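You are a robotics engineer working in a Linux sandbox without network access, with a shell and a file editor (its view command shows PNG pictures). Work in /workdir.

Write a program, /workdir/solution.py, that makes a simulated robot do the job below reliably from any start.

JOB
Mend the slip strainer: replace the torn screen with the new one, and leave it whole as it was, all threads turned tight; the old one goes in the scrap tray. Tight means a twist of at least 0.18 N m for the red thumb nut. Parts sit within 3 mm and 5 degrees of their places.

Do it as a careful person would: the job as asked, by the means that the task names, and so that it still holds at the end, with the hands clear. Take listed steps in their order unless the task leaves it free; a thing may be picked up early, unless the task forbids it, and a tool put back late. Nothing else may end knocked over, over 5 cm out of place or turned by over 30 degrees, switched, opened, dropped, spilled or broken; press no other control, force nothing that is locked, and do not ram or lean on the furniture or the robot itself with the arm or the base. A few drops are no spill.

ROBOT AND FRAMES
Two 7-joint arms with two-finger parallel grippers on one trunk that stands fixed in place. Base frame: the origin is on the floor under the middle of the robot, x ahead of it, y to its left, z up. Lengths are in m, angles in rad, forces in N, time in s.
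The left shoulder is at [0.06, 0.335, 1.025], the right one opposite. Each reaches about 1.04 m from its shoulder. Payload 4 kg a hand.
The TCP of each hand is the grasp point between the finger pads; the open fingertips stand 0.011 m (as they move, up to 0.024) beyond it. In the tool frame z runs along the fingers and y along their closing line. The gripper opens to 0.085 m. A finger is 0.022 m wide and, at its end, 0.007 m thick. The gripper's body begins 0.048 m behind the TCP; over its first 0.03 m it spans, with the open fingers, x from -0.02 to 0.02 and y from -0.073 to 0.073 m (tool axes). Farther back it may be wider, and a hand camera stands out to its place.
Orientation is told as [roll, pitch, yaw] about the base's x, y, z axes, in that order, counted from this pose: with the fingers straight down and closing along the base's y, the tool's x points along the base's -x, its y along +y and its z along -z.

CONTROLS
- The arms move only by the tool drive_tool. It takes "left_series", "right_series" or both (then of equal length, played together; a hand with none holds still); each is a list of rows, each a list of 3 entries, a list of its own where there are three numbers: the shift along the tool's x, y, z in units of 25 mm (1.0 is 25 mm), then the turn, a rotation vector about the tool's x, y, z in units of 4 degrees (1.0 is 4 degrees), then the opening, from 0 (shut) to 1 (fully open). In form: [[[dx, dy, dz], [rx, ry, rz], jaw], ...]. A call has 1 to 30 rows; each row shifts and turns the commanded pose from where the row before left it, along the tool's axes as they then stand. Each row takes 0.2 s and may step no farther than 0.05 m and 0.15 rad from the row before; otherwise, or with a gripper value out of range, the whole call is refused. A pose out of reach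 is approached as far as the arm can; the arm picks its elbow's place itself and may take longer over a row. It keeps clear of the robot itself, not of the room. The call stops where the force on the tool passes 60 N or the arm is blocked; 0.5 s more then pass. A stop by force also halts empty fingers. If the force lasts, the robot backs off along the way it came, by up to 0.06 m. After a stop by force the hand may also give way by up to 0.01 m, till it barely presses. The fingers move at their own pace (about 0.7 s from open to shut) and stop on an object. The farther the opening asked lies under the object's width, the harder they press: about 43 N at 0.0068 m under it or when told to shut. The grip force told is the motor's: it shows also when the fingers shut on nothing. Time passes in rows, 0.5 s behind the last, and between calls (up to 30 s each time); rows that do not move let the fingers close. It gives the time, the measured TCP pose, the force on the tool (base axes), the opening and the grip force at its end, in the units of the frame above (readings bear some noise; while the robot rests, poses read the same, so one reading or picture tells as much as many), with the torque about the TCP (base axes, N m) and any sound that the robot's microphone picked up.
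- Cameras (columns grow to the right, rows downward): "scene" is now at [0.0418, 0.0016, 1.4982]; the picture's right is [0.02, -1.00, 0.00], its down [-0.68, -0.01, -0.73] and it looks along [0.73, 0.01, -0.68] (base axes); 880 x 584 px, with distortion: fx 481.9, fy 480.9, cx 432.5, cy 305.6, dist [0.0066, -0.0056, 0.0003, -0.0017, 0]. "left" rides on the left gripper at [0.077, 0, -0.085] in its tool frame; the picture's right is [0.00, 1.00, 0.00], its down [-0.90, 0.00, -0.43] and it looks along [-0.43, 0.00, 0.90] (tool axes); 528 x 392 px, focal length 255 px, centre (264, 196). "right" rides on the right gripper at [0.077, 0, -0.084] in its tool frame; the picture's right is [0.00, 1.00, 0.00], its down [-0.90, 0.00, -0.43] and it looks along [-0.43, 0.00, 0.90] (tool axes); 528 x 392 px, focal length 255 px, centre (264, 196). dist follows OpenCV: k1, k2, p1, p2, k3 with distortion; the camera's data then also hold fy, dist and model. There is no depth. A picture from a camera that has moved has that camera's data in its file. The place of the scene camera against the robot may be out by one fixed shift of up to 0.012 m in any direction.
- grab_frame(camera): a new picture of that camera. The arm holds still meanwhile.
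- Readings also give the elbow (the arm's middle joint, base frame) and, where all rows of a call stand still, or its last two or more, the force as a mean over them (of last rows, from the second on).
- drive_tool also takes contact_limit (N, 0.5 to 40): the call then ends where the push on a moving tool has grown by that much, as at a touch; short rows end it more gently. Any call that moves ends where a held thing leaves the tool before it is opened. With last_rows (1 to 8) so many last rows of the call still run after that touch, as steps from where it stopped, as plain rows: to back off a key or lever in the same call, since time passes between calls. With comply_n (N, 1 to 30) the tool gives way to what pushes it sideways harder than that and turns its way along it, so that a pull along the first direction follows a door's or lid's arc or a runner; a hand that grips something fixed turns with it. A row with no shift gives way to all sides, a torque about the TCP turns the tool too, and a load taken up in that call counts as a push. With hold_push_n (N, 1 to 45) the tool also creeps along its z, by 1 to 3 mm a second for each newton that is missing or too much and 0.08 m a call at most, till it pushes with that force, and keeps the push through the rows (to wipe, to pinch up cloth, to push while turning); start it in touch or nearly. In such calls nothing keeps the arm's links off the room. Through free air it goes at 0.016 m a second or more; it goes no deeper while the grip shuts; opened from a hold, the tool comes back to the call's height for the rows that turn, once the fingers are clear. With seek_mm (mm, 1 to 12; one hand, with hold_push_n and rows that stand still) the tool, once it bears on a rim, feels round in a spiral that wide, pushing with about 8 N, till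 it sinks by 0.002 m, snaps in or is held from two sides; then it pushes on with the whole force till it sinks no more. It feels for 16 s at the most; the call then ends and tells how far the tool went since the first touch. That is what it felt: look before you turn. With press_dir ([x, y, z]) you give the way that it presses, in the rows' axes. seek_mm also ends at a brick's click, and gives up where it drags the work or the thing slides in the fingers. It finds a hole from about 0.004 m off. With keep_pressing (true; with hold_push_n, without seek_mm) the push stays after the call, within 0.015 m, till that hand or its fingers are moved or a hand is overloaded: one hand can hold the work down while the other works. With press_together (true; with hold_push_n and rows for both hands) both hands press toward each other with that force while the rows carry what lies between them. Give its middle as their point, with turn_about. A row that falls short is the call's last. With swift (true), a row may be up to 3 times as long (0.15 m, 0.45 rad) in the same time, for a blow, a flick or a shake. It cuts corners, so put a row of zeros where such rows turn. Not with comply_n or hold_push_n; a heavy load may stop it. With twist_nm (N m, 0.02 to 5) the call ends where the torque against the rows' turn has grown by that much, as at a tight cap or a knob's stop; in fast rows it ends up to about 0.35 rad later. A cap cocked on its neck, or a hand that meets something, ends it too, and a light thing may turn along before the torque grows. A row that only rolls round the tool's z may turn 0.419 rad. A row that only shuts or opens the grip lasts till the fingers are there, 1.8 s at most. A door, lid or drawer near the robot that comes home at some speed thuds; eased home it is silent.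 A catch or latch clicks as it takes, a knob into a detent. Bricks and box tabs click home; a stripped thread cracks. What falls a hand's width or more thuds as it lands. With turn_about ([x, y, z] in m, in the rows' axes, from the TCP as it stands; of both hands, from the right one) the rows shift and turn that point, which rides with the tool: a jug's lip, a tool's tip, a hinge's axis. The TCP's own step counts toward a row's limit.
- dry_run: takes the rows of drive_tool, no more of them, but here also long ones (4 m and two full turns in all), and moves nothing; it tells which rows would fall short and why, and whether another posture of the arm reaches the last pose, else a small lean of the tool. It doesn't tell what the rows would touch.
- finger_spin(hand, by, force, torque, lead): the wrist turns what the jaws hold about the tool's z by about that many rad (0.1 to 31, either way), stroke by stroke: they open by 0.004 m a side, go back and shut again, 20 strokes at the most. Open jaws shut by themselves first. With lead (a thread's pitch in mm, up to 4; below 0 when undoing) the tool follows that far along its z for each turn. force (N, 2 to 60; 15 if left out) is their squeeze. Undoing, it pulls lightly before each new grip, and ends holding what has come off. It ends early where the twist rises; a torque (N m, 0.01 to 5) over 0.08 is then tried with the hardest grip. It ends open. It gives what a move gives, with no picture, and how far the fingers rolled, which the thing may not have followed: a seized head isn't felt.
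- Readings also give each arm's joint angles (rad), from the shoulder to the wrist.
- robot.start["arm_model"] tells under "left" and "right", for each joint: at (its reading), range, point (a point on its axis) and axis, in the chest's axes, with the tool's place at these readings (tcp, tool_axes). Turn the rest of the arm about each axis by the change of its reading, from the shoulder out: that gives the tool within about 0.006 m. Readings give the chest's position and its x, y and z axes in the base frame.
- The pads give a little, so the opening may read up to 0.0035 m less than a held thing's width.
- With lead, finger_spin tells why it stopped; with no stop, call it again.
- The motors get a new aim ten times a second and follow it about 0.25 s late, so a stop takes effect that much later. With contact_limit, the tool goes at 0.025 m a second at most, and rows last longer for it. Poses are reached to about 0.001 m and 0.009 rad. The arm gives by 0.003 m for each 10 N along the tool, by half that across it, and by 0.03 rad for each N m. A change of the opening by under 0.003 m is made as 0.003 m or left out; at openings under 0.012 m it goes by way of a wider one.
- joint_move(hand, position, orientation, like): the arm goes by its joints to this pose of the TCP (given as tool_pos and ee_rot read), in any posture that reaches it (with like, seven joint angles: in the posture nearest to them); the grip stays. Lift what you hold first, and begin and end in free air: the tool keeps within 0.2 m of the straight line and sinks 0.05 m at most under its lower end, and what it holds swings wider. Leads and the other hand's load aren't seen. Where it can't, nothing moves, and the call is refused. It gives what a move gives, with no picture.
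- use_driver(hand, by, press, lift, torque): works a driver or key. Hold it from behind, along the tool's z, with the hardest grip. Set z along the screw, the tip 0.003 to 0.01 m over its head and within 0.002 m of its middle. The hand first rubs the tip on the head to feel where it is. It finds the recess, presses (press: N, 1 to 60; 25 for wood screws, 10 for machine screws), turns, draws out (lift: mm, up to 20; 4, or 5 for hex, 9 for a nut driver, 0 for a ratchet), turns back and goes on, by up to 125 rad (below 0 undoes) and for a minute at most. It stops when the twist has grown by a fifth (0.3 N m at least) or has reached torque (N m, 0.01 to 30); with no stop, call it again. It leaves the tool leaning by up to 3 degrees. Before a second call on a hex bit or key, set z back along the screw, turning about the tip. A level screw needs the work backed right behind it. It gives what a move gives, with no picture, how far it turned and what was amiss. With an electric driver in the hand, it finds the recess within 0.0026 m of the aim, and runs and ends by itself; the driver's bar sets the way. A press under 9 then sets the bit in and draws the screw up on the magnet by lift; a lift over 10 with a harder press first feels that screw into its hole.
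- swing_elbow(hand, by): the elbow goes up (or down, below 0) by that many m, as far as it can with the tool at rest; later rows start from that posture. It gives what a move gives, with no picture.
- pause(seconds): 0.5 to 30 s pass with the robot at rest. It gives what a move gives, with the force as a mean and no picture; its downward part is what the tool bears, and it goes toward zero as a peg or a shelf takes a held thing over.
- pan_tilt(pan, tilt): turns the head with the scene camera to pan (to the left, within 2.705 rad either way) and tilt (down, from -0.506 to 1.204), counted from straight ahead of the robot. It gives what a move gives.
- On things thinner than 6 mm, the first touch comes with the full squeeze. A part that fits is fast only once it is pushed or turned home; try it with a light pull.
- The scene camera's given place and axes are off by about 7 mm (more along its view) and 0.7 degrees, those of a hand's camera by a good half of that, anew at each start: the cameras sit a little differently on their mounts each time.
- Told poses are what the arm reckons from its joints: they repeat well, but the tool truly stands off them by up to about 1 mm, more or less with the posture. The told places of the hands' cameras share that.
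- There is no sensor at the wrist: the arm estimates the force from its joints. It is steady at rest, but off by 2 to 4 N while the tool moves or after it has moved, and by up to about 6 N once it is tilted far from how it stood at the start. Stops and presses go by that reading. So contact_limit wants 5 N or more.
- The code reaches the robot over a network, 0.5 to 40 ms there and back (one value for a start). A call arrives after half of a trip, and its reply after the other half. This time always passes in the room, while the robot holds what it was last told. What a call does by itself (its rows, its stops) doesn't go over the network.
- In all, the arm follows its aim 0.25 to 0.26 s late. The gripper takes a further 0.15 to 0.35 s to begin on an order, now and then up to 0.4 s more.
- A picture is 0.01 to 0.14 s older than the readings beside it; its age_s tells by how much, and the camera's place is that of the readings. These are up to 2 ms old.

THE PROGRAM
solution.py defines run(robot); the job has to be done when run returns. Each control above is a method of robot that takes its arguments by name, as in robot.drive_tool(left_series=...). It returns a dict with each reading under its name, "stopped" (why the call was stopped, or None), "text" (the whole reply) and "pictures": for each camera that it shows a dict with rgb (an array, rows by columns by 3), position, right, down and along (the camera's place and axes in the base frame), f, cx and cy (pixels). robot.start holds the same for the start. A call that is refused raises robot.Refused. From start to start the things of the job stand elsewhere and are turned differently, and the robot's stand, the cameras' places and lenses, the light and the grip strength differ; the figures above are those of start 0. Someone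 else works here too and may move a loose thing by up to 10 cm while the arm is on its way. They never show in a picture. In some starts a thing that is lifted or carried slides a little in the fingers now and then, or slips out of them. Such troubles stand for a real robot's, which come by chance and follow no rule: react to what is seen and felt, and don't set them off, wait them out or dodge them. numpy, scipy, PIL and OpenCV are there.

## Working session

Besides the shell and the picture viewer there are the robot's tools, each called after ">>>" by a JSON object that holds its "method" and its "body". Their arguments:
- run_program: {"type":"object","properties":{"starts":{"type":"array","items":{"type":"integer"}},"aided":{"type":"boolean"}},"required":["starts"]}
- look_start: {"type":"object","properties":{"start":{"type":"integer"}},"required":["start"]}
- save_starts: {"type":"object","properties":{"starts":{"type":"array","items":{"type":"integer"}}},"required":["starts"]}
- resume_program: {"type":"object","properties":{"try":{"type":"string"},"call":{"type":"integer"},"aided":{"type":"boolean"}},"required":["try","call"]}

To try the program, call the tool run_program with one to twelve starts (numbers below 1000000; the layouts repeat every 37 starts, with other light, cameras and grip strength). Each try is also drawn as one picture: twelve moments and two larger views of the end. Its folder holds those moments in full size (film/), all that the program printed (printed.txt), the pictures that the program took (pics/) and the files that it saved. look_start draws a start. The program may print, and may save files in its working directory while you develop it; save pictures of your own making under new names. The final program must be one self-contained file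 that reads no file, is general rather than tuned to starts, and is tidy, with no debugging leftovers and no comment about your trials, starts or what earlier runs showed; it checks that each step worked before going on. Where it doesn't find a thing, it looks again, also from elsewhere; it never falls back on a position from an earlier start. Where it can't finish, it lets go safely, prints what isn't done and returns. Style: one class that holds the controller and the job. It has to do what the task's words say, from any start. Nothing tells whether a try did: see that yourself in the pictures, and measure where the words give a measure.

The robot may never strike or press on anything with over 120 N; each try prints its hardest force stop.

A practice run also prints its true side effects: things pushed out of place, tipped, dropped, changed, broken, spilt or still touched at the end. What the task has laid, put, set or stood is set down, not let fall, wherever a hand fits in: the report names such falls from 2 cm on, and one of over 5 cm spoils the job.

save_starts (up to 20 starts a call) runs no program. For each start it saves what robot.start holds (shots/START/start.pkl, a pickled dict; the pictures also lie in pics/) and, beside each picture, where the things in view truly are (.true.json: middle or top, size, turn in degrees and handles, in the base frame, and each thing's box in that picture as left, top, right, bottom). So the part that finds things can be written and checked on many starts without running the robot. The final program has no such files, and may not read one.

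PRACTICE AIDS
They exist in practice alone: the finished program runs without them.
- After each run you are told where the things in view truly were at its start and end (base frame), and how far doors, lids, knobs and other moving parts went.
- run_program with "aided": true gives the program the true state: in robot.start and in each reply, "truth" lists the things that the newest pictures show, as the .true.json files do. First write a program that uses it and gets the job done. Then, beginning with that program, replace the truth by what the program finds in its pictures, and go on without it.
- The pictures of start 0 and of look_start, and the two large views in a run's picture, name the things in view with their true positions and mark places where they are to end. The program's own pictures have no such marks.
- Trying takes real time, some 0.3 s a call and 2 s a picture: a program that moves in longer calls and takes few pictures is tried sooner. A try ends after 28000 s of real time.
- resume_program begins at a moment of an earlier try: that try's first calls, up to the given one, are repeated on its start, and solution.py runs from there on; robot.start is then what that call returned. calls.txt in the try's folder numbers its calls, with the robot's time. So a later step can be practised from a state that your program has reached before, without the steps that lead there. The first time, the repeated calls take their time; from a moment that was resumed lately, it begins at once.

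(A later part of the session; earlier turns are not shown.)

>>> {"method": "run_program", "body": {"starts": [1019,1026,1027,1028,1029,1030,1031,1032,1033,1034,1035,1002], "aided": true}}

```text
start 1019: the program ran to its end; ended at 521 s after 140 calls; force stops 0; side effects: none; picture: runs/020_start1019/film.png
truly, at the start (base frame, m): strainer stand middle [0.67, 0.199, 0.811], turned -90.0 degrees; new screen middle [0.831, 0.092, 0.76], turned -92.0 degrees; brush bridge middle [0.67, 0.199, 0.853], turned -90.0 degrees; red thumb nut middle [0.67, 0.284, 0.876], turned -90.0 degrees; red thumb nut middle [0.671, 0.114, 0.876], turned -90.0 degrees; torn screen middle [0.67, 0.199, 0.827], turned -90.0 degrees; mend scrap top [0.642, -0.106, 0.744], turned -89.0 degrees; square rod middle [0.655, 0.374, 0.781], turned -90.0 degrees; square rod middle [0.655, 0.41, 0.781], turned -90.0 degrees; square rod middle [0.655, 0.446, 0.781], turned -90.0 degrees; scrap tray middle [0.642, -0.106, 0.754], turned -89.0 degrees; rod block middle [0.655, 0.41, 0.752], turned -90.0 degrees; upturned bud vase middle [0.795, 0.41, 0.799], turned -90.0 degrees
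truly, at the end (base frame, m): strainer stand middle [0.67, 0.199, 0.811], turned -90.0 degrees; new screen middle [0.831, 0.092, 0.76], turned -92.0 degrees; brush bridge middle [0.67, 0.199, 0.853], turned -90.0 degrees; red thumb nut middle [0.589, 0.638, 0.748], turned -78.0 degrees; red thumb nut middle [0.671, 0.114, 0.876], turned -90.0 degrees; torn screen middle [0.67, 0.199, 0.827], turned -90.0 degrees; mend scrap top [0.642, -0.106, 0.744], turned -89.0 degrees; square rod middle [0.655, 0.446, 0.781], turned -90.0 degrees; square rod middle [0.655, 0.41, 0.781], turned -90.0 degrees
Trying again: the first thumb nut slipped out of the fingers.
Stopped: the first thumb nut is nowhere to be seen. Not done: torn screen into the scrap tray; new screen into the strainer; brush bridge back on; first thumb nut tight; second thumb nut tight.
calls 140 time 521 cpu 56

start 1026: the program ran to its end; ended at 1054 s after 292 calls; force stops 0; side effects: mend nut on the floor; picture: runs/020_start1026/film.png
truly, at the start (base frame, m): strainer stand middle [0.591, 0.145, 0.811], turned -95.0 degrees; new screen middle [0.763, 0.217, 0.76], turned -86.0 degrees; brush bridge middle [0.591, 0.145, 0.853], turned -95.0 degrees; red thumb nut middle [0.598, 0.229, 0.876], turned -95.0 degrees; red thumb nut middle [0.584, 0.06, 0.876], turned -95.0 degrees; torn screen middle [0.591, 0.145, 0.827], turned -95.0 degrees; mend scrap top [0.669, -0.109, 0.744], turned 3.0 degrees; square rod middle [0.605, 0.36, 0.781], turned -90.0 degrees; square rod middle [0.605, 0.324, 0.781], turned -90.0 degrees; square rod middle [0.605, 0.396, 0.781], turned -90.0 degrees; rod block middle [0.605, 0.36, 0.752], turned -90.0 degrees; upturned bud vase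 middle [0.745, 0.36, 0.799], turned -90.0 degrees; bisque collar middle [0.745, 0.36, 0.755], turned -90.0 degrees
truly, at the end (base frame, m): strainer stand middle [0.591, 0.145, 0.811], turned -95.0 degrees; new screen middle [0.763, 0.217, 0.76], turned -86.0 degrees; brush bridge middle [0.699, 0.105, 0.781], turned -87.0 degrees; red thumb nut middle [0.569, 0.275, 0.748], turned -125.0 degrees; red thumb nut middle [0.089, 0.237, 0.008], turned 108.0 degrees; torn screen middle [0.59, 0.145, 0.827], turned -94.0 degrees; mend scrap top [0.671, -0.129, 0.744], turned 0.0 degrees; square rod middle [0.605, 0.396, 0.781], turned -90.0 degrees; square rod middle [0.605, 0.36, 0.781], turned -90.0 degrees; rod block middle [0.605, 0.36, 0.752], turned -90.0 degrees; square rod middle [0.605, 0.324, 0.781], turned -90.0 degrees
Trying again: the first thumb nut slipped out of the fingers.
Trying again: the second thumb nut slipped out of the fingers.
Trying again: the brush bridge slipped out of the fingers.
Trying again: the first thumb nut is not where it was.
Stopped: the first thumb nut is nowhere to be seen. Not done: torn screen into the scrap tray; new screen into the strainer; brush bridge back on; first thumb nut tight; second thumb nut tight.
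calls 292 time 1054 cpu 96

start 1027: the program ran to its end; ended at 829 s after 215 calls; force stops 0; side effects: none; picture: runs/020_start1027/film.png
truly, at the start (base frame, m): strainer stand middle [0.622, 0.111, 0.811], turned -95.0 degrees; new screen middle [0.799, 0.161, 0.76], turned 6.0 degrees; brush bridge middle [0.622, 0.111, 0.853], turned -95.0 degrees; red thumb nut middle [0.629, 0.196, 0.876], turned -95.0 degrees; red thumb nut middle [0.615, 0.027, 0.876], turned -95.0 degrees; torn screen middle [0.622, 0.111, 0.827], turned -95.0 degrees; mend scrap top [0.7, -0.178, 0.744], turned -90.0 degrees; square rod middle [0.655, 0.374, 0.781], turned -90.0 degrees; square rod middle [0.655, 0.41, 0.781], turned -90.0 degrees
truly, at the end (base frame, m): strainer stand middle [0.622, 0.111, 0.811], turned -95.0 degrees; new screen middle [0.799, 0.161, 0.76], turned 6.0 degrees; brush bridge middle [0.604, 0.061, 0.851], turned -29.0 degrees; red thumb nut middle [0.601, 0.342, 0.748], turned 16.0 degrees; red thumb nut middle [0.58, -0.049, 0.748], turned 45.0 degrees; torn screen middle [0.622, 0.111, 0.827], turned -95.0 degrees; mend scrap top [0.7, -0.178, 0.744], turned -90.0 degrees; square rod middle [0.655, 0.446, 0.781], turned -90.0 degrees; square rod middle [0.655, 0.41, 0.781], turned -90.0 degrees
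Trying again: the brush bridge slipped out of the fingers.
Stopped: the brush bridge is nowhere to be seen. Not done: torn screen into the scrap tray; new screen into the strainer; brush bridge back on; first thumb nut tight; second thumb nut tight.
calls 215 time 829 cpu 88

start 1028: the program ran to its end; ended at 935 s after 257 calls; force stops 0; side effects: none; picture: runs/020_start1028/film.png
truly, at the start (base frame, m): strainer stand middle [0.654, 0.073, 0.811], turned -98.0 degrees; new screen middle [0.827, 0.089, 0.76], turned -160.0 degrees; brush bridge middle [0.654, 0.073, 0.853], turned -98.0 degrees; red thumb nut middle [0.667, 0.157, 0.876], turned -98.0 degrees; red thumb nut middle [0.642, -0.011, 0.876], turned -98.0 degrees; torn screen middle [0.654, 0.073, 0.827], turned -98.0 degrees; mend scrap top [0.664, -0.215, 0.744], turned -6.0 degrees; scrap tray middle [0.664, -0.215, 0.754], turned -6.0 degrees; square rod middle [0.655, 0.274, 0.781], turned -90.0 degrees; square rod middle [0.655, 0.31, 0.781], turned -90.0 degrees; square rod middle [0.655, 0.346, 0.781], turned -90.0 degrees; rod block middle [0.655, 0.31, 0.752], turned -90.0 degrees
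truly, at the end (base frame, m): strainer stand middle [0.654, 0.073, 0.811], turned -98.0 degrees; new screen middle [0.827, 0.089, 0.76], turned -160.0 degrees; brush bridge middle [0.761, -0.06, 0.781], turned -165.0 degrees; red thumb nut middle [0.577, 0.209, 0.748], turned -36.0 degrees; red thumb nut middle [0.534, 0.034, 0.748], turned 86.0 degrees; torn screen middle [0.654, 0.073, 0.827], turned -98.0 degrees; mend scrap top [0.664, -0.215, 0.744], turned -6.0 degrees
Trying again: the first thumb nut slipped out of the fingers.
Trying again: the second thumb nut slipped out of the fingers.
Trying again: the first thumb nut is not where it was.
Stopped: row 20 steps farther than a row can; nothing moved. Not done: torn screen into the scrap tray; new screen into the strainer; brush bridge back on; first thumb nut tight; second thumb nut tight.
While withdrawing: row 19 steps farther than a row can; nothing moved.
calls 257 time 935 cpu 66

start 1029: the program ran to its end; ended at 879 s after 221 calls; force stops 0; side effects: none; picture: runs/020_start1029/film.png
truly, at the start (base frame, m): strainer stand middle [0.677, 0.023, 0.811], turned -93.0 degrees; new screen middle [0.846, 0.06, 0.76], turned -60.0 degrees; brush bridge middle [0.677, 0.023, 0.853], turned -93.0 degrees; red thumb nut middle [0.681, 0.108, 0.876], turned -93.0 degrees; red thumb nut middle [0.673, -0.062, 0.876], turned -93.0 degrees; torn screen middle [0.677, 0.023, 0.827], turned -93.0 degrees; mend scrap top [0.755, -0.223, 0.744], turned 131.0 degrees; square rod middle [0.705, 0.224, 0.781], turned -90.0 degrees; square rod middle [0.705, 0.26, 0.781], turned -90.0 degrees
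truly, at the end (base frame, m): strainer stand middle [0.677, 0.023, 0.811], turned -93.0 degrees; new screen middle [0.846, 0.06, 0.76], turned -60.0 degrees; brush bridge middle [0.632, -0.111, 0.773], turned -169.0 degrees; red thumb nut middle [0.629, 0.2, 0.748], turned 0.0 degrees; red thumb nut middle [0.63, -0.156, 0.754], turned 95.0 degrees; torn screen middle [0.677, 0.023, 0.827], turned -93.0 degrees; mend scrap top [0.755, -0.223, 0.744], turned 131.0 degrees
Trying again: the first thumb nut slipped out of the fingers.
Trying again: the brush bridge slipped out of the fingers.
Stopped: the brush bridge is nowhere to be seen. Not done: torn screen into the scrap tray; new screen into the strainer; brush bridge back on; first thumb nut tight; second thumb nut tight.
calls 221 time 879 cpu 93

start 1030: the program ran to its end; ended at 510 s after 126 calls; force stops 0; side effects: mend nut on the floor; picture: runs/020_start1030/film.png
truly, at the start (base frame, m): strainer stand middle [0.696, -0.066, 0.811], turned -84.0 degrees; new screen middle [0.751, 0.152, 0.76], turned -70.0 degrees; brush bridge middle [0.696, -0.066, 0.853], turned -84.0 degrees; red thumb nut middle [0.687, 0.018, 0.876], turned -84.0 degrees; red thumb nut middle [0.704, -0.151, 0.876], turned -84.0 degrees; torn screen middle [0.696, -0.066, 0.827], turned -84.0 degrees; mend scrap top [0.7, -0.278, 0.744], turned -90.0 degrees; scrap tray middle [0.7, -0.278, 0.754], turned -90.0 degrees; square rod middle [0.655, 0.274, 0.781], turned -90.0 degrees; square rod middle [0.655, 0.31, 0.781], turned -90.0 degrees; square rod middle [0.655, 0.346, 0.781], turned -90.0 degrees; rod block middle [0.655, 0.31, 0.752], turned -90.0 degrees
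truly, at the end (base frame, m): strainer stand middle [0.695, -0.066, 0.811], turned -84.0 degrees; new screen middle [0.751, 0.152, 0.76], turned -70.0 degrees; brush bridge middle [0.695, -0.066, 0.853], turned -84.0 degrees; red thumb nut middle [0.704, -0.151, 0.876], turned -84.0 degrees; torn screen middle [0.695, -0.066, 0.827], turned -84.0 degrees; mend scrap top [0.7, -0.278, 0.744], turned -90.0 degrees
Trying again: the first thumb nut slipped out of the fingers.
Stopped: the first thumb nut is nowhere to be seen. Not done: torn screen into the scrap tray; new screen into the strainer; brush bridge back on; first thumb nut tight; second thumb nut tight.
calls 126 time 510 cpu 53

start 1031: the program ran to its end; ended at 2310 s after 818 calls; force stops 0; side effects: mend nut on the floor; picture: runs/020_start1031/film.png
truly, at the start (base frame, m): strainer stand middle [0.576, -0.03, 0.811], turned -90.0 degrees; new screen middle [0.749, -0.086, 0.76], turned 62.0 degrees; brush bridge middle [0.576, -0.03, 0.853], turned -90.0 degrees; red thumb nut middle [0.575, 0.055, 0.876], turned -90.0 degrees; red thumb nut middle [0.576, -0.115, 0.876], turned -90.0 degrees; torn screen middle [0.576, -0.03, 0.827], turned -90.0 degrees; mend scrap top [0.65, -0.278, 0.744], turned -90.0 degrees; scrap tray middle [0.65, -0.278, 0.754], turned -90.0 degrees
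truly, at the end (base frame, m): strainer stand middle [0.575, -0.03, 0.811], turned -90.0 degrees; new screen middle [0.749, -0.086, 0.76], turned 62.0 degrees; brush bridge middle [0.71, 0.15, 0.781], turned -75.0 degrees; red thumb nut middle [0.359, 0.075, 0.014], turned -138.0 degrees; red thumb nut middle [0.521, -0.22, 0.748], turned 30.0 degrees; torn screen middle [0.575, -0.03, 0.827], turned -90.0 degrees; mend scrap top [0.65, -0.278, 0.744], turned -90.0 degrees; square rod middle [0.605, 0.346, 0.781], turned -90.0 degrees
Trying again: the first thumb nut slipped out of the fingers.
Trying again: the brush bridge slipped out of the fingers.
Trying again: the first thumb nut is not where it was.
Trying again: no hand can take the first thumb nut where it lies.
Trying again: the first thumb nut is not where it was.
Trying again: the first thumb nut is not where it was.
Trying again: no hand can take the first thumb nut where it lies.
Trying again: no hand can take the first thumb nut where it lies.
Trying again: no hand can take the first thumb nut where it lies.
Trying again: no hand can take the first thumb nut where it lies.
Trying again: no hand can take the first thumb nut where it lies.
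Trying again: the first thumb nut is not where it was.
Trying again: no hand can take the first thumb nut where it lies.
Trying again: no hand can take the first thumb nut where it lies.
Trying again: no hand can take the first thumb nut where it lies.
Trying again: no hand can take the first thumb nut where it lies.
Trying again: no hand can take the first thumb nut where it lies.
Trying again: no hand can take the first thumb nut where it lies.
Trying again: no hand can take the first thumb nut where it lies.
Trying again: no hand can take the first thumb nut where it lies.
Trying again: no hand can take the first thumb nut where it lies.
Trying again: no hand can take the first thumb nut where it lies.
Trying again: no hand can take the first thumb nut where it lies.
Trying again: no hand can take the first thumb nut where it lies.
Trying again: no hand can take the first thumb nut where it lies.
Trying again: no hand can take the first thumb nut where it lies.
Trying again: no hand can take the first thumb nut where it lies.
Trying again: no hand can take the first thumb nut where it lies.
Trying again: no hand can take the first thumb nut where it lies.
Trying again: no hand can take the first thumb nut where it lies.
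Trying again: no hand can take the first thumb nut where it lies.
Trying again: no hand can take the first thumb nut where it lies.
Trying again: no hand can take the first thumb nut where it lies.
Trying again: no hand can take the first thumb nut where it lies.
Stopped: too many steps have failed. Not done: torn screen into the scrap tray; new screen into the strainer; brush bridge back on; first thumb nut tight; second thumb nut tight.
calls 818 time 2310 cpu 258

start 1032: the program ran to its end; ended at 1740 s after 632 calls; force stops 0; side effects: none; picture: runs/020_start1032/film.png
truly, at the start (base frame, m): strainer stand middle [0.682, -0.062, 0.811], turned -92.0 degrees; new screen middle [0.622, 0.167, 0.76], turned -87.0 degrees; brush bridge middle [0.682, -0.062, 0.853], turned -92.0 degrees; red thumb nut middle [0.685, 0.023, 0.876], turned -92.0 degrees; red thumb nut middle [0.679, -0.147, 0.876], turned -92.0 degrees; torn screen middle [0.682, -0.062, 0.827], turned -92.0 degrees; mend scrap top [0.65, -0.278, 0.744], turned -90.0 degrees; square rod middle [0.605, 0.274, 0.781], turned -90.0 degrees; square rod middle [0.605, 0.31, 0.781], turned -90.0 degrees; square rod middle [0.605, 0.346, 0.781], turned -90.0 degrees; rod block middle [0.605, 0.31, 0.752], turned -90.0 degrees; upturned bud vase middle [0.745, 0.31, 0.799], turned -90.0 degrees; bisque collar middle [0.745, 0.31, 0.755], turned -90.0 degrees; scrap tray middle [0.65, -0.278, 0.754], turned -90.0 degrees
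truly, at the end (base frame, m): 
Trying again: the first thumb nut slipped out of the fingers.
Trying again: the brush bridge slipped out of the fingers.
Trying again: the torn screen slipped out of the fingers.
Trying again: the new screen slipped out of the fingers.
Trying again: the brush bridge slipped out of the fingers.
Trying again: the first thumb nut slipped out of the fingers.
Stopped: row 20 steps farther than a row can; nothing moved. Not done: first thumb nut tight.
While withdrawing: row 20 steps farther than a row can; nothing moved.
calls 632 time 1740 cpu 139

start 1033: the program ran to its end; ended at 828 s after 201 calls; force stops 0; side effects: mend bridge on the floor; picture: runs/020_start1033/film.png
truly, at the start (base frame, m): strainer stand middle [0.614, -0.102, 0.811], turned -91.0 degrees; new screen middle [0.705, 0.097, 0.76], turned 78.0 degrees; brush bridge middle [0.614, -0.102, 0.853], turned -91.0 degrees; red thumb nut middle [0.615, -0.017, 0.876], turned -91.0 degrees; red thumb nut middle [0.613, -0.187, 0.876], turned -91.0 degrees; torn screen middle [0.614, -0.102, 0.827], turned -91.0 degrees; mend scrap top [0.65, -0.328, 0.744], turned -90.0 degrees; scrap tray middle [0.65, -0.328, 0.754], turned -90.0 degrees; square rod middle [0.605, 0.224, 0.781], turned -90.0 degrees; square rod middle [0.605, 0.26, 0.781], turned -90.0 degrees; square rod middle [0.605, 0.296, 0.781], turned -90.0 degrees; rod block middle [0.605, 0.26, 0.752], turned -90.0 degrees; upturned bud vase middle [0.745, 0.26, 0.799], turned -90.0 degrees
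truly, at the end (base frame, m): strainer stand middle [0.614, -0.102, 0.811], turned -91.0 degrees; new screen middle [0.705, 0.097, 0.76], turned 78.0 degrees; red thumb nut middle [0.511, -0.05, 0.748], turned -45.0 degrees; red thumb nut middle [0.741, -0.179, 0.748], turned 135.0 degrees; torn screen middle [0.614, -0.102, 0.827], turned -91.0 degrees; mend scrap top [0.65, -0.328, 0.744], turned -90.0 degrees
Trying again: the brush bridge slipped out of the fingers.
Stopped: the brush bridge is nowhere to be seen. Not done: torn screen into the scrap tray; new screen into the strainer; brush bridge back on; first thumb nut tight; second thumb nut tight.
calls 201 time 828 cpu 84

start 1034: the program ran to its end; ended at 1196 s after 415 calls; force stops 0; side effects: none; picture: runs/020_start1034/film.png
truly, at the start (base frame, m): strainer stand middle [0.634, 0.107, 0.811], turned -87.0 degrees; new screen middle [0.798, 0.087, 0.76], turned -96.0 degrees; brush bridge middle [0.634, 0.107, 0.853], turned -87.0 degrees; red thumb nut middle [0.629, 0.192, 0.876], turned -87.0 degrees; red thumb nut middle [0.638, 0.022, 0.876], turned -87.0 degrees; torn screen middle [0.634, 0.107, 0.827], turned -87.0 degrees; mend scrap top [0.7, -0.178, 0.744], turned -90.0 degrees; square rod middle [0.655, 0.374, 0.781], turned -90.0 degrees; scrap tray middle [0.7, -0.178, 0.754], turned -90.0 degrees
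truly, at the end (base frame, m): strainer stand middle [0.634, 0.107, 0.811], turned -87.0 degrees; new screen middle [0.632, 0.108, 0.827], turned -117.0 degrees; brush bridge middle [0.633, 0.106, 0.853], turned -87.0 degrees; red thumb nut middle [0.579, 0.291, 0.748], turned 44.0 degrees; red thumb nut middle [0.602, -0.123, 0.748], turned -55.0 degrees; torn screen middle [0.702, -0.183, 0.764], turned 167.0 degrees; mend scrap top [0.703, -0.183, 0.744], turned -89.0 degrees; square rod middle [0.655, 0.446, 0.781], turned -90.0 degrees; square rod middle [0.655, 0.41, 0.781], turned -90.0 degrees
Trying again: the second thumb nut slipped out of the fingers.
Trying again: the torn screen slipped out of the fingers.
Trying again: the new screen slipped out of the fingers.
Trying again: the fingers missed the second thumb nut.
Stopped: the second thumb nut is nowhere to be seen. Not done: first thumb nut tight; second thumb nut tight.
calls 415 time 1196 cpu 107

start 1035: the program ran to its end; ended at 1549 s after 478 calls; force stops 0; side effects: none; picture: runs/020_start1035/film.png
truly, at the start (base frame, m): strainer stand middle [0.6, 0.106, 0.811], turned -80.0 degrees; new screen middle [0.773, 0.18, 0.76], turned 88.0 degrees; brush bridge middle [0.6, 0.106, 0.853], turned -80.0 degrees; red thumb nut middle [0.585, 0.19, 0.876], turned -80.0 degrees; red thumb nut middle [0.616, 0.022, 0.876], turned -80.0 degrees; torn screen middle [0.6, 0.106, 0.827], turned -80.0 degrees; mend scrap top [0.65, -0.228, 0.744], turned -90.0 degrees; square rod middle [0.605, 0.324, 0.781], turned -90.0 degrees; square rod middle [0.605, 0.36, 0.781], turned -90.0 degrees; square rod middle [0.605, 0.396, 0.781], turned -90.0 degrees; scrap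 tray middle [0.65, -0.228, 0.754], turned -90.0 degrees; rod block middle [0.605, 0.36, 0.752], turned -90.0 degrees
truly, at the end (base frame, m): strainer stand middle [0.6, 0.106, 0.811], turned -79.0 degrees; new screen middle [0.599, 0.106, 0.827], turned 56.0 degrees; brush bridge middle [0.601, 0.106, 0.853], turned -80.0 degrees; red thumb nut middle [0.584, 0.19, 0.876], turned 51.0 degrees; red thumb nut middle [0.615, 0.023, 0.876], turned -51.0 degrees; torn screen middle [0.651, -0.226, 0.764], turned -105.0 degrees; mend scrap top [0.65, -0.228, 0.744], turned -90.0 degrees; square rod middle [0.605, 0.396, 0.781], turned -90.0 degrees; square rod middle [0.605, 0.36, 0.781], turned -90.0 degrees; rod block middle [0.605, 0.36, 0.752], turned -90.0 degrees
Trying again: the new screen slipped out of the fingers.
The strainer is mended and the torn screen lies in the scrap tray.
calls 478 time 1549 cpu 90

start 1002: the program ran to its end; ended at 1908 s after 664 calls; force stops 0; side effects: none; picture: runs/020_start1002/film.png
truly, at the start (base frame, m): strainer stand middle [0.685, -0.056, 0.811], turned -82.0 degrees; new screen middle [0.75, 0.18, 0.76], turned 20.0 degrees; brush bridge middle [0.685, -0.056, 0.853], turned -82.0 degrees; red thumb nut middle [0.673, 0.028, 0.876], turned -82.0 degrees; red thumb nut middle [0.698, -0.14, 0.876], turned -82.0 degrees; torn screen middle [0.685, -0.056, 0.827], turned -82.0 degrees; mend scrap top [0.65, -0.278, 0.744], turned -90.0 degrees; square rod middle [0.605, 0.274, 0.781], turned -90.0 degrees; square rod middle [0.605, 0.31, 0.781], turned -90.0 degrees; square rod middle [0.605, 0.346, 0.781], turned -90.0 degrees; rod block middle [0.605, 0.31, 0.752], turned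 -90.0 degrees
truly, at the end (base frame, m): strainer stand middle [0.685, -0.056, 0.811], turned -82.0 degrees; new screen middle [0.686, -0.055, 0.827], turned -3.0 degrees; brush bridge middle [0.685, -0.057, 0.853], turned 99.0 degrees; red thumb nut middle [0.536, 0.035, 0.748], turned 86.0 degrees; red thumb nut middle [0.697, -0.14, 0.876], turned -69.0 degrees; torn screen middle [0.651, -0.277, 0.764], turned -83.0 degrees; mend scrap top [0.65, -0.278, 0.744], turned -90.0 degrees; square rod middle [0.605, 0.346, 0.781], turned -90.0 degrees
Trying again: the brush bridge slipped out of the fingers.
Trying again: the left hand met something on its way down.
Trying again: the left hand met something on its way down.
Trying again: the left hand met something on its way down.
Trying again: the left hand met something on its way down.
Trying again: the torn screen slipped out of the fingers.
Trying again: the brush bridge slipped out of the fingers.
Trying again: the first thumb nut slipped out of the fingers.
Stopped: row 20 steps farther than a row can; nothing moved. Not done: first thumb nut tight.
While withdrawing: row 20 steps farther than a row can; nothing moved.
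calls 664 time 1908 cpu 121
```

```bash
cd /workdir; for d in runs/00[5-9]_* runs/016_*; do grep -H -B3 -m1 "left the tool" $d/log.txt | grep "#" | cut -c6-175; done; echo; for d in runs/020_*; do echo $d; grep -A1 "DROP" $d/log.txt | grep -v "^--" | cut -c1-130; grep "= examine.*True" $d/log.txt | head -12 | cut -c1-150; done
```

```text
009_start1003/log.txt:        #110 drive_ r30  t 598 [ 0.5193 -0.1504  0.9246] [-0.01 -0.01 -3.04] F [ 0. -2. -1.] w 0.0000 j7 -0.21 stopped in row 29 (right hand): the h
009_start1010/log.txt-        #58 look right (pic 14)
009_start1010/log.txt:        #59 drive_ r10  t 327 [ 0.5697 -0.0891  0.817 ] [ 0.    0.   -2.84] F [-0.  1.  1.] w 0.0000 j7 -0.10 stopped in row 10 (right hand): the he
009_start1011/log.txt:      #227 drive_ l13  t 809 [0.67   0.2198 0.8972] [0.   0.24 2.62] F [ 0. -2. -0.] w 0.0000 j7 0.40 stopped in row 5 (left hand): the held thing l
009_start1012/log.txt-      #135 drive_ l5  t 613 [0.6282 0.1084 0.9507] [ 0.01 -0.    1.6 ] F [-1.  1. -1.] w 0.0275 j7 1.04  
009_start1012/log.txt:      #136 drive_ l15  t 614 [0.5939 0.2413 0.9505] [0.   0.   1.47] F [-1.  1. -1.] w 0.0000 j7 1.33 stopped in row 6 (left hand): the held thing l
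016_start1019/log.txt:      #54 drive_ l18  t 324 [0.5803 0.3704 0.9228] [-0.    0.   -2.81] F [ 1. -2.  1.] w 0.0000 j7 -0.99 stopped in row 18 (left hand): the held thi

runs/020_start1002
      DROP brush bridge
      #138 drive_ r13  t 666 [0.6151 0.0434 0.9549] [-0.    0.24 -1.67] F [-2.  0.  1.] w 0.0000 j7 0.91  
      DROP torn screen
      #341 drive_ r14  t 1122 [ 0.6396 -0.0225  0.9379] [ 0.    0.   -2.21] F [-1.  0.  0.] w 0.0000 j7 0.21  
      DROP new screen
      #417 drive_ l11  t 1254 [ 0.6486 -0.0976  0.8664] [0.02 0.31 2.5 ] F [ 3. -2. -0.] w 0.0044 j7 0.18  
      DROP brush bridge
      #442 drive_ l13  t 1301 [ 0.6842 -0.0553  0.9201] [-0.    0.24  1.71] F [ 2. -1.  2.] w 0.0000 j7 0.97  
      DROP first thumb nut
      #581 drive_ r20  t 1712 [ 0.5473 -0.0543  0.9295] [ 0.    0.3  -2.38] F [-2. -0. -0.] w 0.0000 j7 0.23  
  = examine brush bridge True [0.7196 -0.0353 0.8619 y-105 l83.0] ERR [-0.7, -0.2, 0.0] yaw 0.9 tilt 82 (5.2s)
  = examine brush bridge True [0.7149 -0.0340 0.8732 y-106 l77.0] ERR [-5.1, 0.9, 9.9] yaw 0.5 tilt 82 (3.8s)
  = examine torn screen True [0.6852 -0.0568 0.8271 y149 l0.2] ERR [-0.8, -0.8, 0.1] yaw 0.0 tilt 0 (3.1s)
  = examine torn screen True [0.6852 -0.0568 0.8270 y32 l0.1] ERR [-0.8, -0.8, -0.0] yaw -0.0 tilt 0 (3.3s)
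  = examine brush bridge True [0.6845 -0.0557 0.8674 y-81 l0.4] ERR [-1.6, -0.6, -0.6] yaw 0.8 tilt 0 (5.3s)
  = examine brush bridge True [0.6843 -0.0554 0.8680 y-81 l0.3] ERR [-1.7, -0.4, -0.0] yaw 0.6 tilt 0 (3.6s)
  = examine first thumb nut True [0.5805 -0.0716 0.7484 y-25 l178.3] ERR [-0.5, -0.6, 0.4] yaw 11.6 tilt 180 (2.2s)
  = examine first thumb nut True [0.5809 -0.0716 0.7490 y142 l176.2] ERR [-0.1, -0.6, 1.0] yaw -1.1 tilt 180 (2.3s)
runs/020_start1019
      DROP first thumb nut
      #60 drive_ l21  t 331 [0.6486 0.3019 0.9231] [ 0.   -0.01 -1.63] F [ 2. -1.  0.] w 0.0000 j7 -1.40  heard: thud
  = examine first thumb nut True [0.6543 0.2265 0.8832 y68 l104.0] ERR [-16.7, 112.5, 7.2] yaw -21.5 tilt 0 (2.4s)
  = examine first thumb nut True [0.9673 -0.1526 0.7829 y13 l33.1] ERR [296.3, -266.6, -93.1] yaw 12.5 tilt 0 (2.2s)
runs/020_start1026
      DROP first thumb nut
      #59 drive_ l30  t 328 [0.5587 0.0108 0.9246] [-0.   -0.01  3.12] F [ 2.  3. -3.] w 0.0000 j7 -0.55  heard: thud, thud, thud,
      DROP second thumb nut
      #163 drive_ l30  t 750 [0.57   0.2697 0.9227] [-0.01 -0.01 -2.68] F [ 4.  1. -0.] w 0.0000 j7 -0.51  heard: thud
      DROP brush bridge
      #196 drive_ l14  t 816 [0.7096 0.0742 0.9195] [0.   0.26 1.94] F [ 2.  1. -1.] w 0.0000 j7 0.86  
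  = examine first thumb nut True [0.5450 0.1719 0.8297 y-177 l61.4] ERR [-53.0, -57.1, -46.3] yaw 8.2 tilt 0 (2.7s)
  = examine first thumb nut True [0.6381 0.1509 0.8363 y88 l83.9] ERR [40.1, -78.1, -39.7] yaw 3.0 tilt 0 (2.6s)
  = examine first thumb nut True [0.9146 -0.2307 0.8024 y59 l96.1] ERR [316.6, -459.7, -73.6] yaw 19.1 tilt 0 (2.2s)
  = examine first thumb nut True [0.8904 -0.2300 0.8220 y-65 l130.5] ERR [292.4, -459.0, -54.0] yaw -14.8 tilt 0 (2.0s)
  = examine second thumb nut True [0.5697 0.2754 0.7480 y-32 l0.0] ERR [0.7, 0.4, 0.0] yaw 3.4 tilt 0 (2.2s)
  = examine second thumb nut True [0.5697 0.2755 0.7480 y-34 l0.0] ERR [0.7, 0.5, 0.0] yaw 1.2 tilt 0 (2.3s)
  = examine brush bridge True [0.6993 0.1047 0.7960 y-87 l0.0] ERR [0.3, -0.3, 0.0] yaw 0.3 tilt 0 (5.1s)
  = examine brush bridge True [0.6993 0.1050 0.7960 y-87 l0.0] ERR [0.3, -0.0, 0.0] yaw 0.3 tilt 0 (3.6s)
  = examine first thumb nut True [0.9177 -0.2264 0.7830 y-127 l41.3] ERR [348.7, -501.4, 35.0] yaw -2.4 tilt 0 (2.4s)
runs/020_start1027
      DROP brush bridge
      #143 drive_ l15  t 631 [0.6768 0.1953 0.9518] [0.01 0.   2.32] F [-1. -0.  1.] w 0.0000 j7 0.52  
  = examine brush bridge True [0.5969 0.0459 0.8514 y-66 l84.0] ERR [-1.5, -1.3, -1.1] yaw -37.2 tilt 83 (5.4s)
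runs/020_start1028
      DROP first thumb nut
      #57 drive_ r19  t 328 [ 0.5791 -0.0695  0.8024] [-0.   -0.    0.12] F [-1. -0.  1.] w 0.0000 j7 2.47  
      DROP second thumb nut
      #109 drive_ l19  t 611 [0.6792 0.1756 0.9249] [-0.01  0.   -1.78] F [-1. -2.  1.] w 0.0000 j7 -1.49  heard: thud
  = examine first thumb nut True [0.5681 -0.0218 0.7522 y138 l161.2] ERR [-0.9, -0.8, 0.2] yaw -18.2 tilt 159 (2.3s)
  = examine first thumb nut True [0.5682 -0.0217 0.7523 y-8 l161.1] ERR [-0.8, -0.7, 0.3] yaw 16.1 tilt 159 (2.4s)
  = examine second thumb nut True [0.5764 0.2088 0.7480 y-33 l0.0] ERR [-0.6, -0.2, 0.0] yaw 3.2 tilt 0 (2.3s)
  = examine second thumb nut True [0.5761 0.2096 0.7480 y-34 l0.0] ERR [-0.9, 0.6, 0.0] yaw 1.6 tilt 0 (2.3s)
  = examine first thumb nut True [0.5573 -0.0502 0.7480 y-15 l0.0] ERR [0.3, -0.2, 0.0] yaw -14.6 tilt 180 (2.2s)
  = examine first thumb nut True [0.5566 -0.0512 0.7488 y131 l176.8] ERR [-0.4, -1.2, 0.8] yaw -4.4 tilt 180 (2.4s)
runs/020_start1029
      DROP first thumb nut
      #58 drive_ r20  t 331 [ 0.631  -0.1597  0.9249] [-0.01 -0.   -1.03] F [-1.  1.  1.] w 0.0000 j7 1.69  heard: thud
      DROP brush bridge
      #148 drive_ r18  t 680 [ 0.684  -0.1271  0.8432] [ 0.    0.24 -2.17] F [-0.  1.  2.] w 0.0000 j7 0.74  
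  = examine first thumb nut True [0.6336 -0.1558 0.7548 y-82 l90.5] ERR [-1.4, -0.8, 0.8] yaw 4.7 tilt 90 (2.5s)
  = examine first thumb nut True [0.6337 -0.1559 0.7548 y142 l88.8] ERR [-1.3, -0.9, 0.8] yaw 4.3 tilt 90 (2.5s)
  = examine brush bridge True [0.6275 -0.0962 0.7796 y174 l95.5] ERR [-2.0, 0.1, 8.0] yaw -17.2 tilt 110 (5.1s)
runs/020_start1030
      DROP first thumb nut
      #55 drive_ l18  t 337 [0.6614 0.0043 0.9247] [-0.01 -0.   -2.  ] F [ 0. -0.  2.] w 0.0000 j7 -1.61  heard: thud, thud, thud
runs/020_start1031
      DROP first thumb nut
      #60 drive_ l15  t 326 [0.5451 0.1286 0.9238] [-0.    0.   -1.22] F [-0.  1.  1.] w 0.0000 j7 -2.06  heard: thud, thud
      DROP brush bridge
      #206 drive_ l19  t 826 [0.6707 0.0829 0.8505] [-0.03  0.02  1.74] F [ 8.  3. 24.] w 0.0000 j7 0.94  
  = examine first thumb nut True [0.6156 0.3269 0.8086 y-38 l83.3] ERR [39.6, 441.9, -67.4] yaw 7.3 tilt 0 (2.4s)
  = examine first thumb nut True [0.8929 -0.3297 0.8006 y-76 l92.1] ERR [316.9, -214.7, -75.4] yaw 14.5 tilt 0 (2.7s)
  = examine first thumb nut True [0.8929 -0.3242 0.7832 y46 l44.2] ERR [316.9, -209.2, -92.8] yaw 1.3 tilt 0 (2.4s)
  = examine brush bridge True [0.6773 0.0887 0.7999 y101 l7.1] ERR [0.2, 0.2, 0.0] yaw 0.3 tilt 7 (5.0s)
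  = examine brush bridge True [0.6772 0.0886 0.8000 y101 l7.1] ERR [0.2, 0.1, 0.1] yaw 0.3 tilt 7 (3.6s)
  = examine first thumb nut True [0.8917 -0.3240 0.7828 y47 l49.9] ERR [370.7, -104.0, 34.8] yaw 17.3 tilt 0 (2.3s)
  = examine first thumb nut True [0.8930 -0.3239 0.7846 y131 l40.6] ERR [372.0, -103.9, 36.6] yaw 11.5 tilt 0 (2.3s)
  = examine first thumb nut True [0.8920 -0.3235 0.7827 y153 l50.9] ERR [371.0, -103.5, 34.7] yaw -12.4 tilt 0 (2.3s)
  = examine first thumb nut True [0.8942 -0.3239 0.7836 y112 l37.8] ERR [373.2, -103.9, 35.6] yaw -8.5 tilt 0 (2.2s)
  = examine first thumb nut True [0.8918 -0.3244 0.7816 y134 l49.2] ERR [370.8, -104.4, 33.6] yaw 14.1 tilt 0 (2.3s)
  = examine first thumb nut True [0.8942 -0.3242 0.7842 y117 l38.8] ERR [373.2, -104.2, 36.2] yaw -2.7 tilt 0 (2.3s)
  = examine first thumb nut True [0.8916 -0.3240 0.7829 y139 l52.2] ERR [370.6, -104.0, 34.9] yaw 19.5 tilt 0 (2.2s)
runs/020_start1032
      DROP first thumb nut
      #58 drive_ r15  t 331 [ 0.5596 -0.1304  0.9246] [ 0.   -0.01 -0.19] F [ 3. -0. -0.] w 0.0000 j7 2.29  heard: thud
      DROP brush bridge
      #142 drive_ r11  t 665 [ 0.681  -0.0636  0.9199] [ 0.    0.25 -1.61] F [ 2. -0. -2.] w 0.0000 j7 1.18  
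      DROP torn screen
      #243 drive_ r11  t 829 [ 0.6023 -0.2472  0.8252] [ 0.   -0.   -2.11] F [2. 2. 1.] w 0.0000 j7 0.64  
      DROP new screen
      #277 drive_ r17  t 896 [ 0.6347 -0.0371  0.9398] [-0.02  0.3  -2.14] F [1. 1. 0.] w 0.0000 j7 0.37  
      DROP brush bridge
      #342 drive_ r20  t 1013 [ 0.6167 -0.0464  0.9172] [ 0. -0.  3.] F [-1.  1.  0.] w 0.0000 j7 -0.92  
      DROP first thumb nut
      #555 drive_ r20  t 1577 [ 0.567 -0.149  0.928] [ 0.  -0.  -1.1] F [1. 0. 1.] w 0.0000 j7 1.03  heard: thud
  = examine first thumb nut True [0.6136 0.0130 0.7504 y137 l22.3] ERR [2.6, -1.0, -2.6] yaw 0.1 tilt 157 (2.4s)
  = examine first thumb nut True [0.6138 0.0134 0.7505 y137 l23.0] ERR [2.8, -0.6, -2.5] yaw 0.1 tilt 157 (2.7s)
  = examine brush bridge True [0.6816 -0.0622 0.8679 y88 l0.3] ERR [0.6, -0.1, -0.1] yaw 0.3 tilt 0 (5.4s)
  = examine brush bridge True [0.6817 -0.0622 0.8682 y-92 l0.2] ERR [0.7, -0.1, 0.2] yaw 0.2 tilt 0 (3.6s)
  = examine torn screen True [0.6491 -0.2753 0.7640 y0 l0.0] ERR [0.1, 0.7, 0.0] yaw -0.0 tilt 0 (2.6s)
  = examine torn screen True [0.6490 -0.2755 0.7640 y0 l0.0] ERR [-0.0, 0.5, 0.0] yaw -0.0 tilt 0 (2.9s)
  = examine new screen True [0.6756 -0.0618 0.8304 y123 l9.5] ERR [-0.4, 0.2, -0.6] yaw -0.0 tilt 10 (3.0s)
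  = examine new screen True [0.6757 -0.0620 0.8310 y-136 l9.8] ERR [-0.3, 0.0, -0.0] yaw 0.0 tilt 10 (3.4s)
  = examine brush bridge True [0.5482 0.0796 0.7629 y178 l118.8] ERR [0.5, 0.6, 1.1] yaw -12.1 tilt 117 (5.0s)
  = examine brush bridge True [0.5476 0.0804 0.7635 y-2 l118.3] ERR [-0.0, 1.3, 1.6] yaw -12.4 tilt 117 (3.7s)
  = examine first thumb nut True [0.5697 -0.1514 0.7538 y176 l70.0] ERR [0.7, 1.6, 5.8] yaw 13.8 tilt 180 (2.2s)
  = examine first thumb nut True [0.5695 -0.1535 0.7482 y67 l179.2] ERR [0.5, -0.5, 0.2] yaw -5.3 tilt 180 (2.3s)
runs/020_start1033
      DROP brush bridge
      #135 drive_ r20  t 639 [0.5605 0.1307 0.9516] [-0.    0.   -1.31] F [ 1. -2.  1.] w 0.0000 j7 1.02  heard: thud, thud
runs/020_start1034
      DROP second thumb nut
      #112 drive_ l13  t 590 [0.6334 0.0135 0.9248] [ 0.    0.   -1.25] F [-1.  0.  1.] w 0.0000 j7 -2.27  heard: thud
      DROP torn screen
      #187 drive_ r17  t 746 [ 0.6235 -0.0917  0.9371] [ 0.    0.   -1.03] F [1. 2. 1.] w 0.0000 j7 1.55  
      DROP new screen
      #253 drive_ l13  t 867 [0.6408 0.0625 0.9311] [0.01 0.3  2.4 ] F [-0.  1.  2.] w 0.0000 j7 0.61  heard: thud
  = examine second thumb nut True [0.6000 -0.1214 0.7527 y58 l54.1] ERR [1.0, 1.6, 4.7] yaw 20.4 tilt 180 (2.2s)
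  = examine second thumb nut True [0.5983 -0.1239 0.7480 y-9 l0.0] ERR [-0.7, -0.9, 0.0] yaw -2.4 tilt 180 (2.4s)
  = examine torn screen True [0.6132 -0.0520 0.7739 y-175 l16.8] ERR [-0.8, -0.0, -0.1] yaw -0.0 tilt 17 (2.9s)
  = examine torn screen True [0.6130 -0.0523 0.7740 y153 l16.9] ERR [-1.0, -0.3, -0.0] yaw 0.0 tilt 17 (3.2s)
  = examine new screen True [0.7458 0.0693 0.7639 y30 l4.5] ERR [-0.2, 0.3, -0.1] yaw 0.0 tilt 5 (2.8s)
  = examine new screen True [0.7456 0.0692 0.7644 y-3 l5.0] ERR [-0.4, 0.2, 0.4] yaw -0.0 tilt 5 (2.7s)
runs/020_start1035
      DROP brush bridge
      #144 drive_ l11  t 636 [ 0.6686 -0.0706  0.8228] [0.   0.24 2.88] F [ 0. -1.  2.] w 0.0256 j7 -0.39  
      DROP new screen
      #218 drive_ l15  t 764 [0.6659 0.1446 0.9294] [0.   0.   1.81] F [ 1. -1. -1.] w 0.0000 j7 0.99  heard: thud
  = examine new screen True [0.7276 0.1623 0.7600 y0 l0.0] ERR [0.6, 0.3, 0.0] yaw 0.0 tilt 0 (2.9s)
  = examine new screen True [0.7278 0.1621 0.7600 y0 l0.0] ERR [0.8, 0.1, 0.0] yaw 0.0 tilt 0 (2.8s)grep: runs/005_start0/log.txt: No such file or directory
grep: runs/006_start1/log.txt: No such file or directory
grep: runs/006_start14/log.txt: No such file or directory
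grep: runs/006_start16/log.txt: No such file or directory
grep: runs/006_start20/log.txt: No such file or directory
grep: runs/006_start21/log.txt: No such file or directory
grep: runs/006_start26/log.txt: No such file or directory
grep: runs/006_start3/log.txt: No such file or directory
grep: runs/006_start30/log.txt: No such file or directory
grep: runs/006_start31/log.txt: No such file or directory
grep: runs/006_start32/log.txt: No such file or directory
grep: runs/006_start34/log.txt: No such file or directory
grep: runs/006_start7/log.txt: No such file or directory
```

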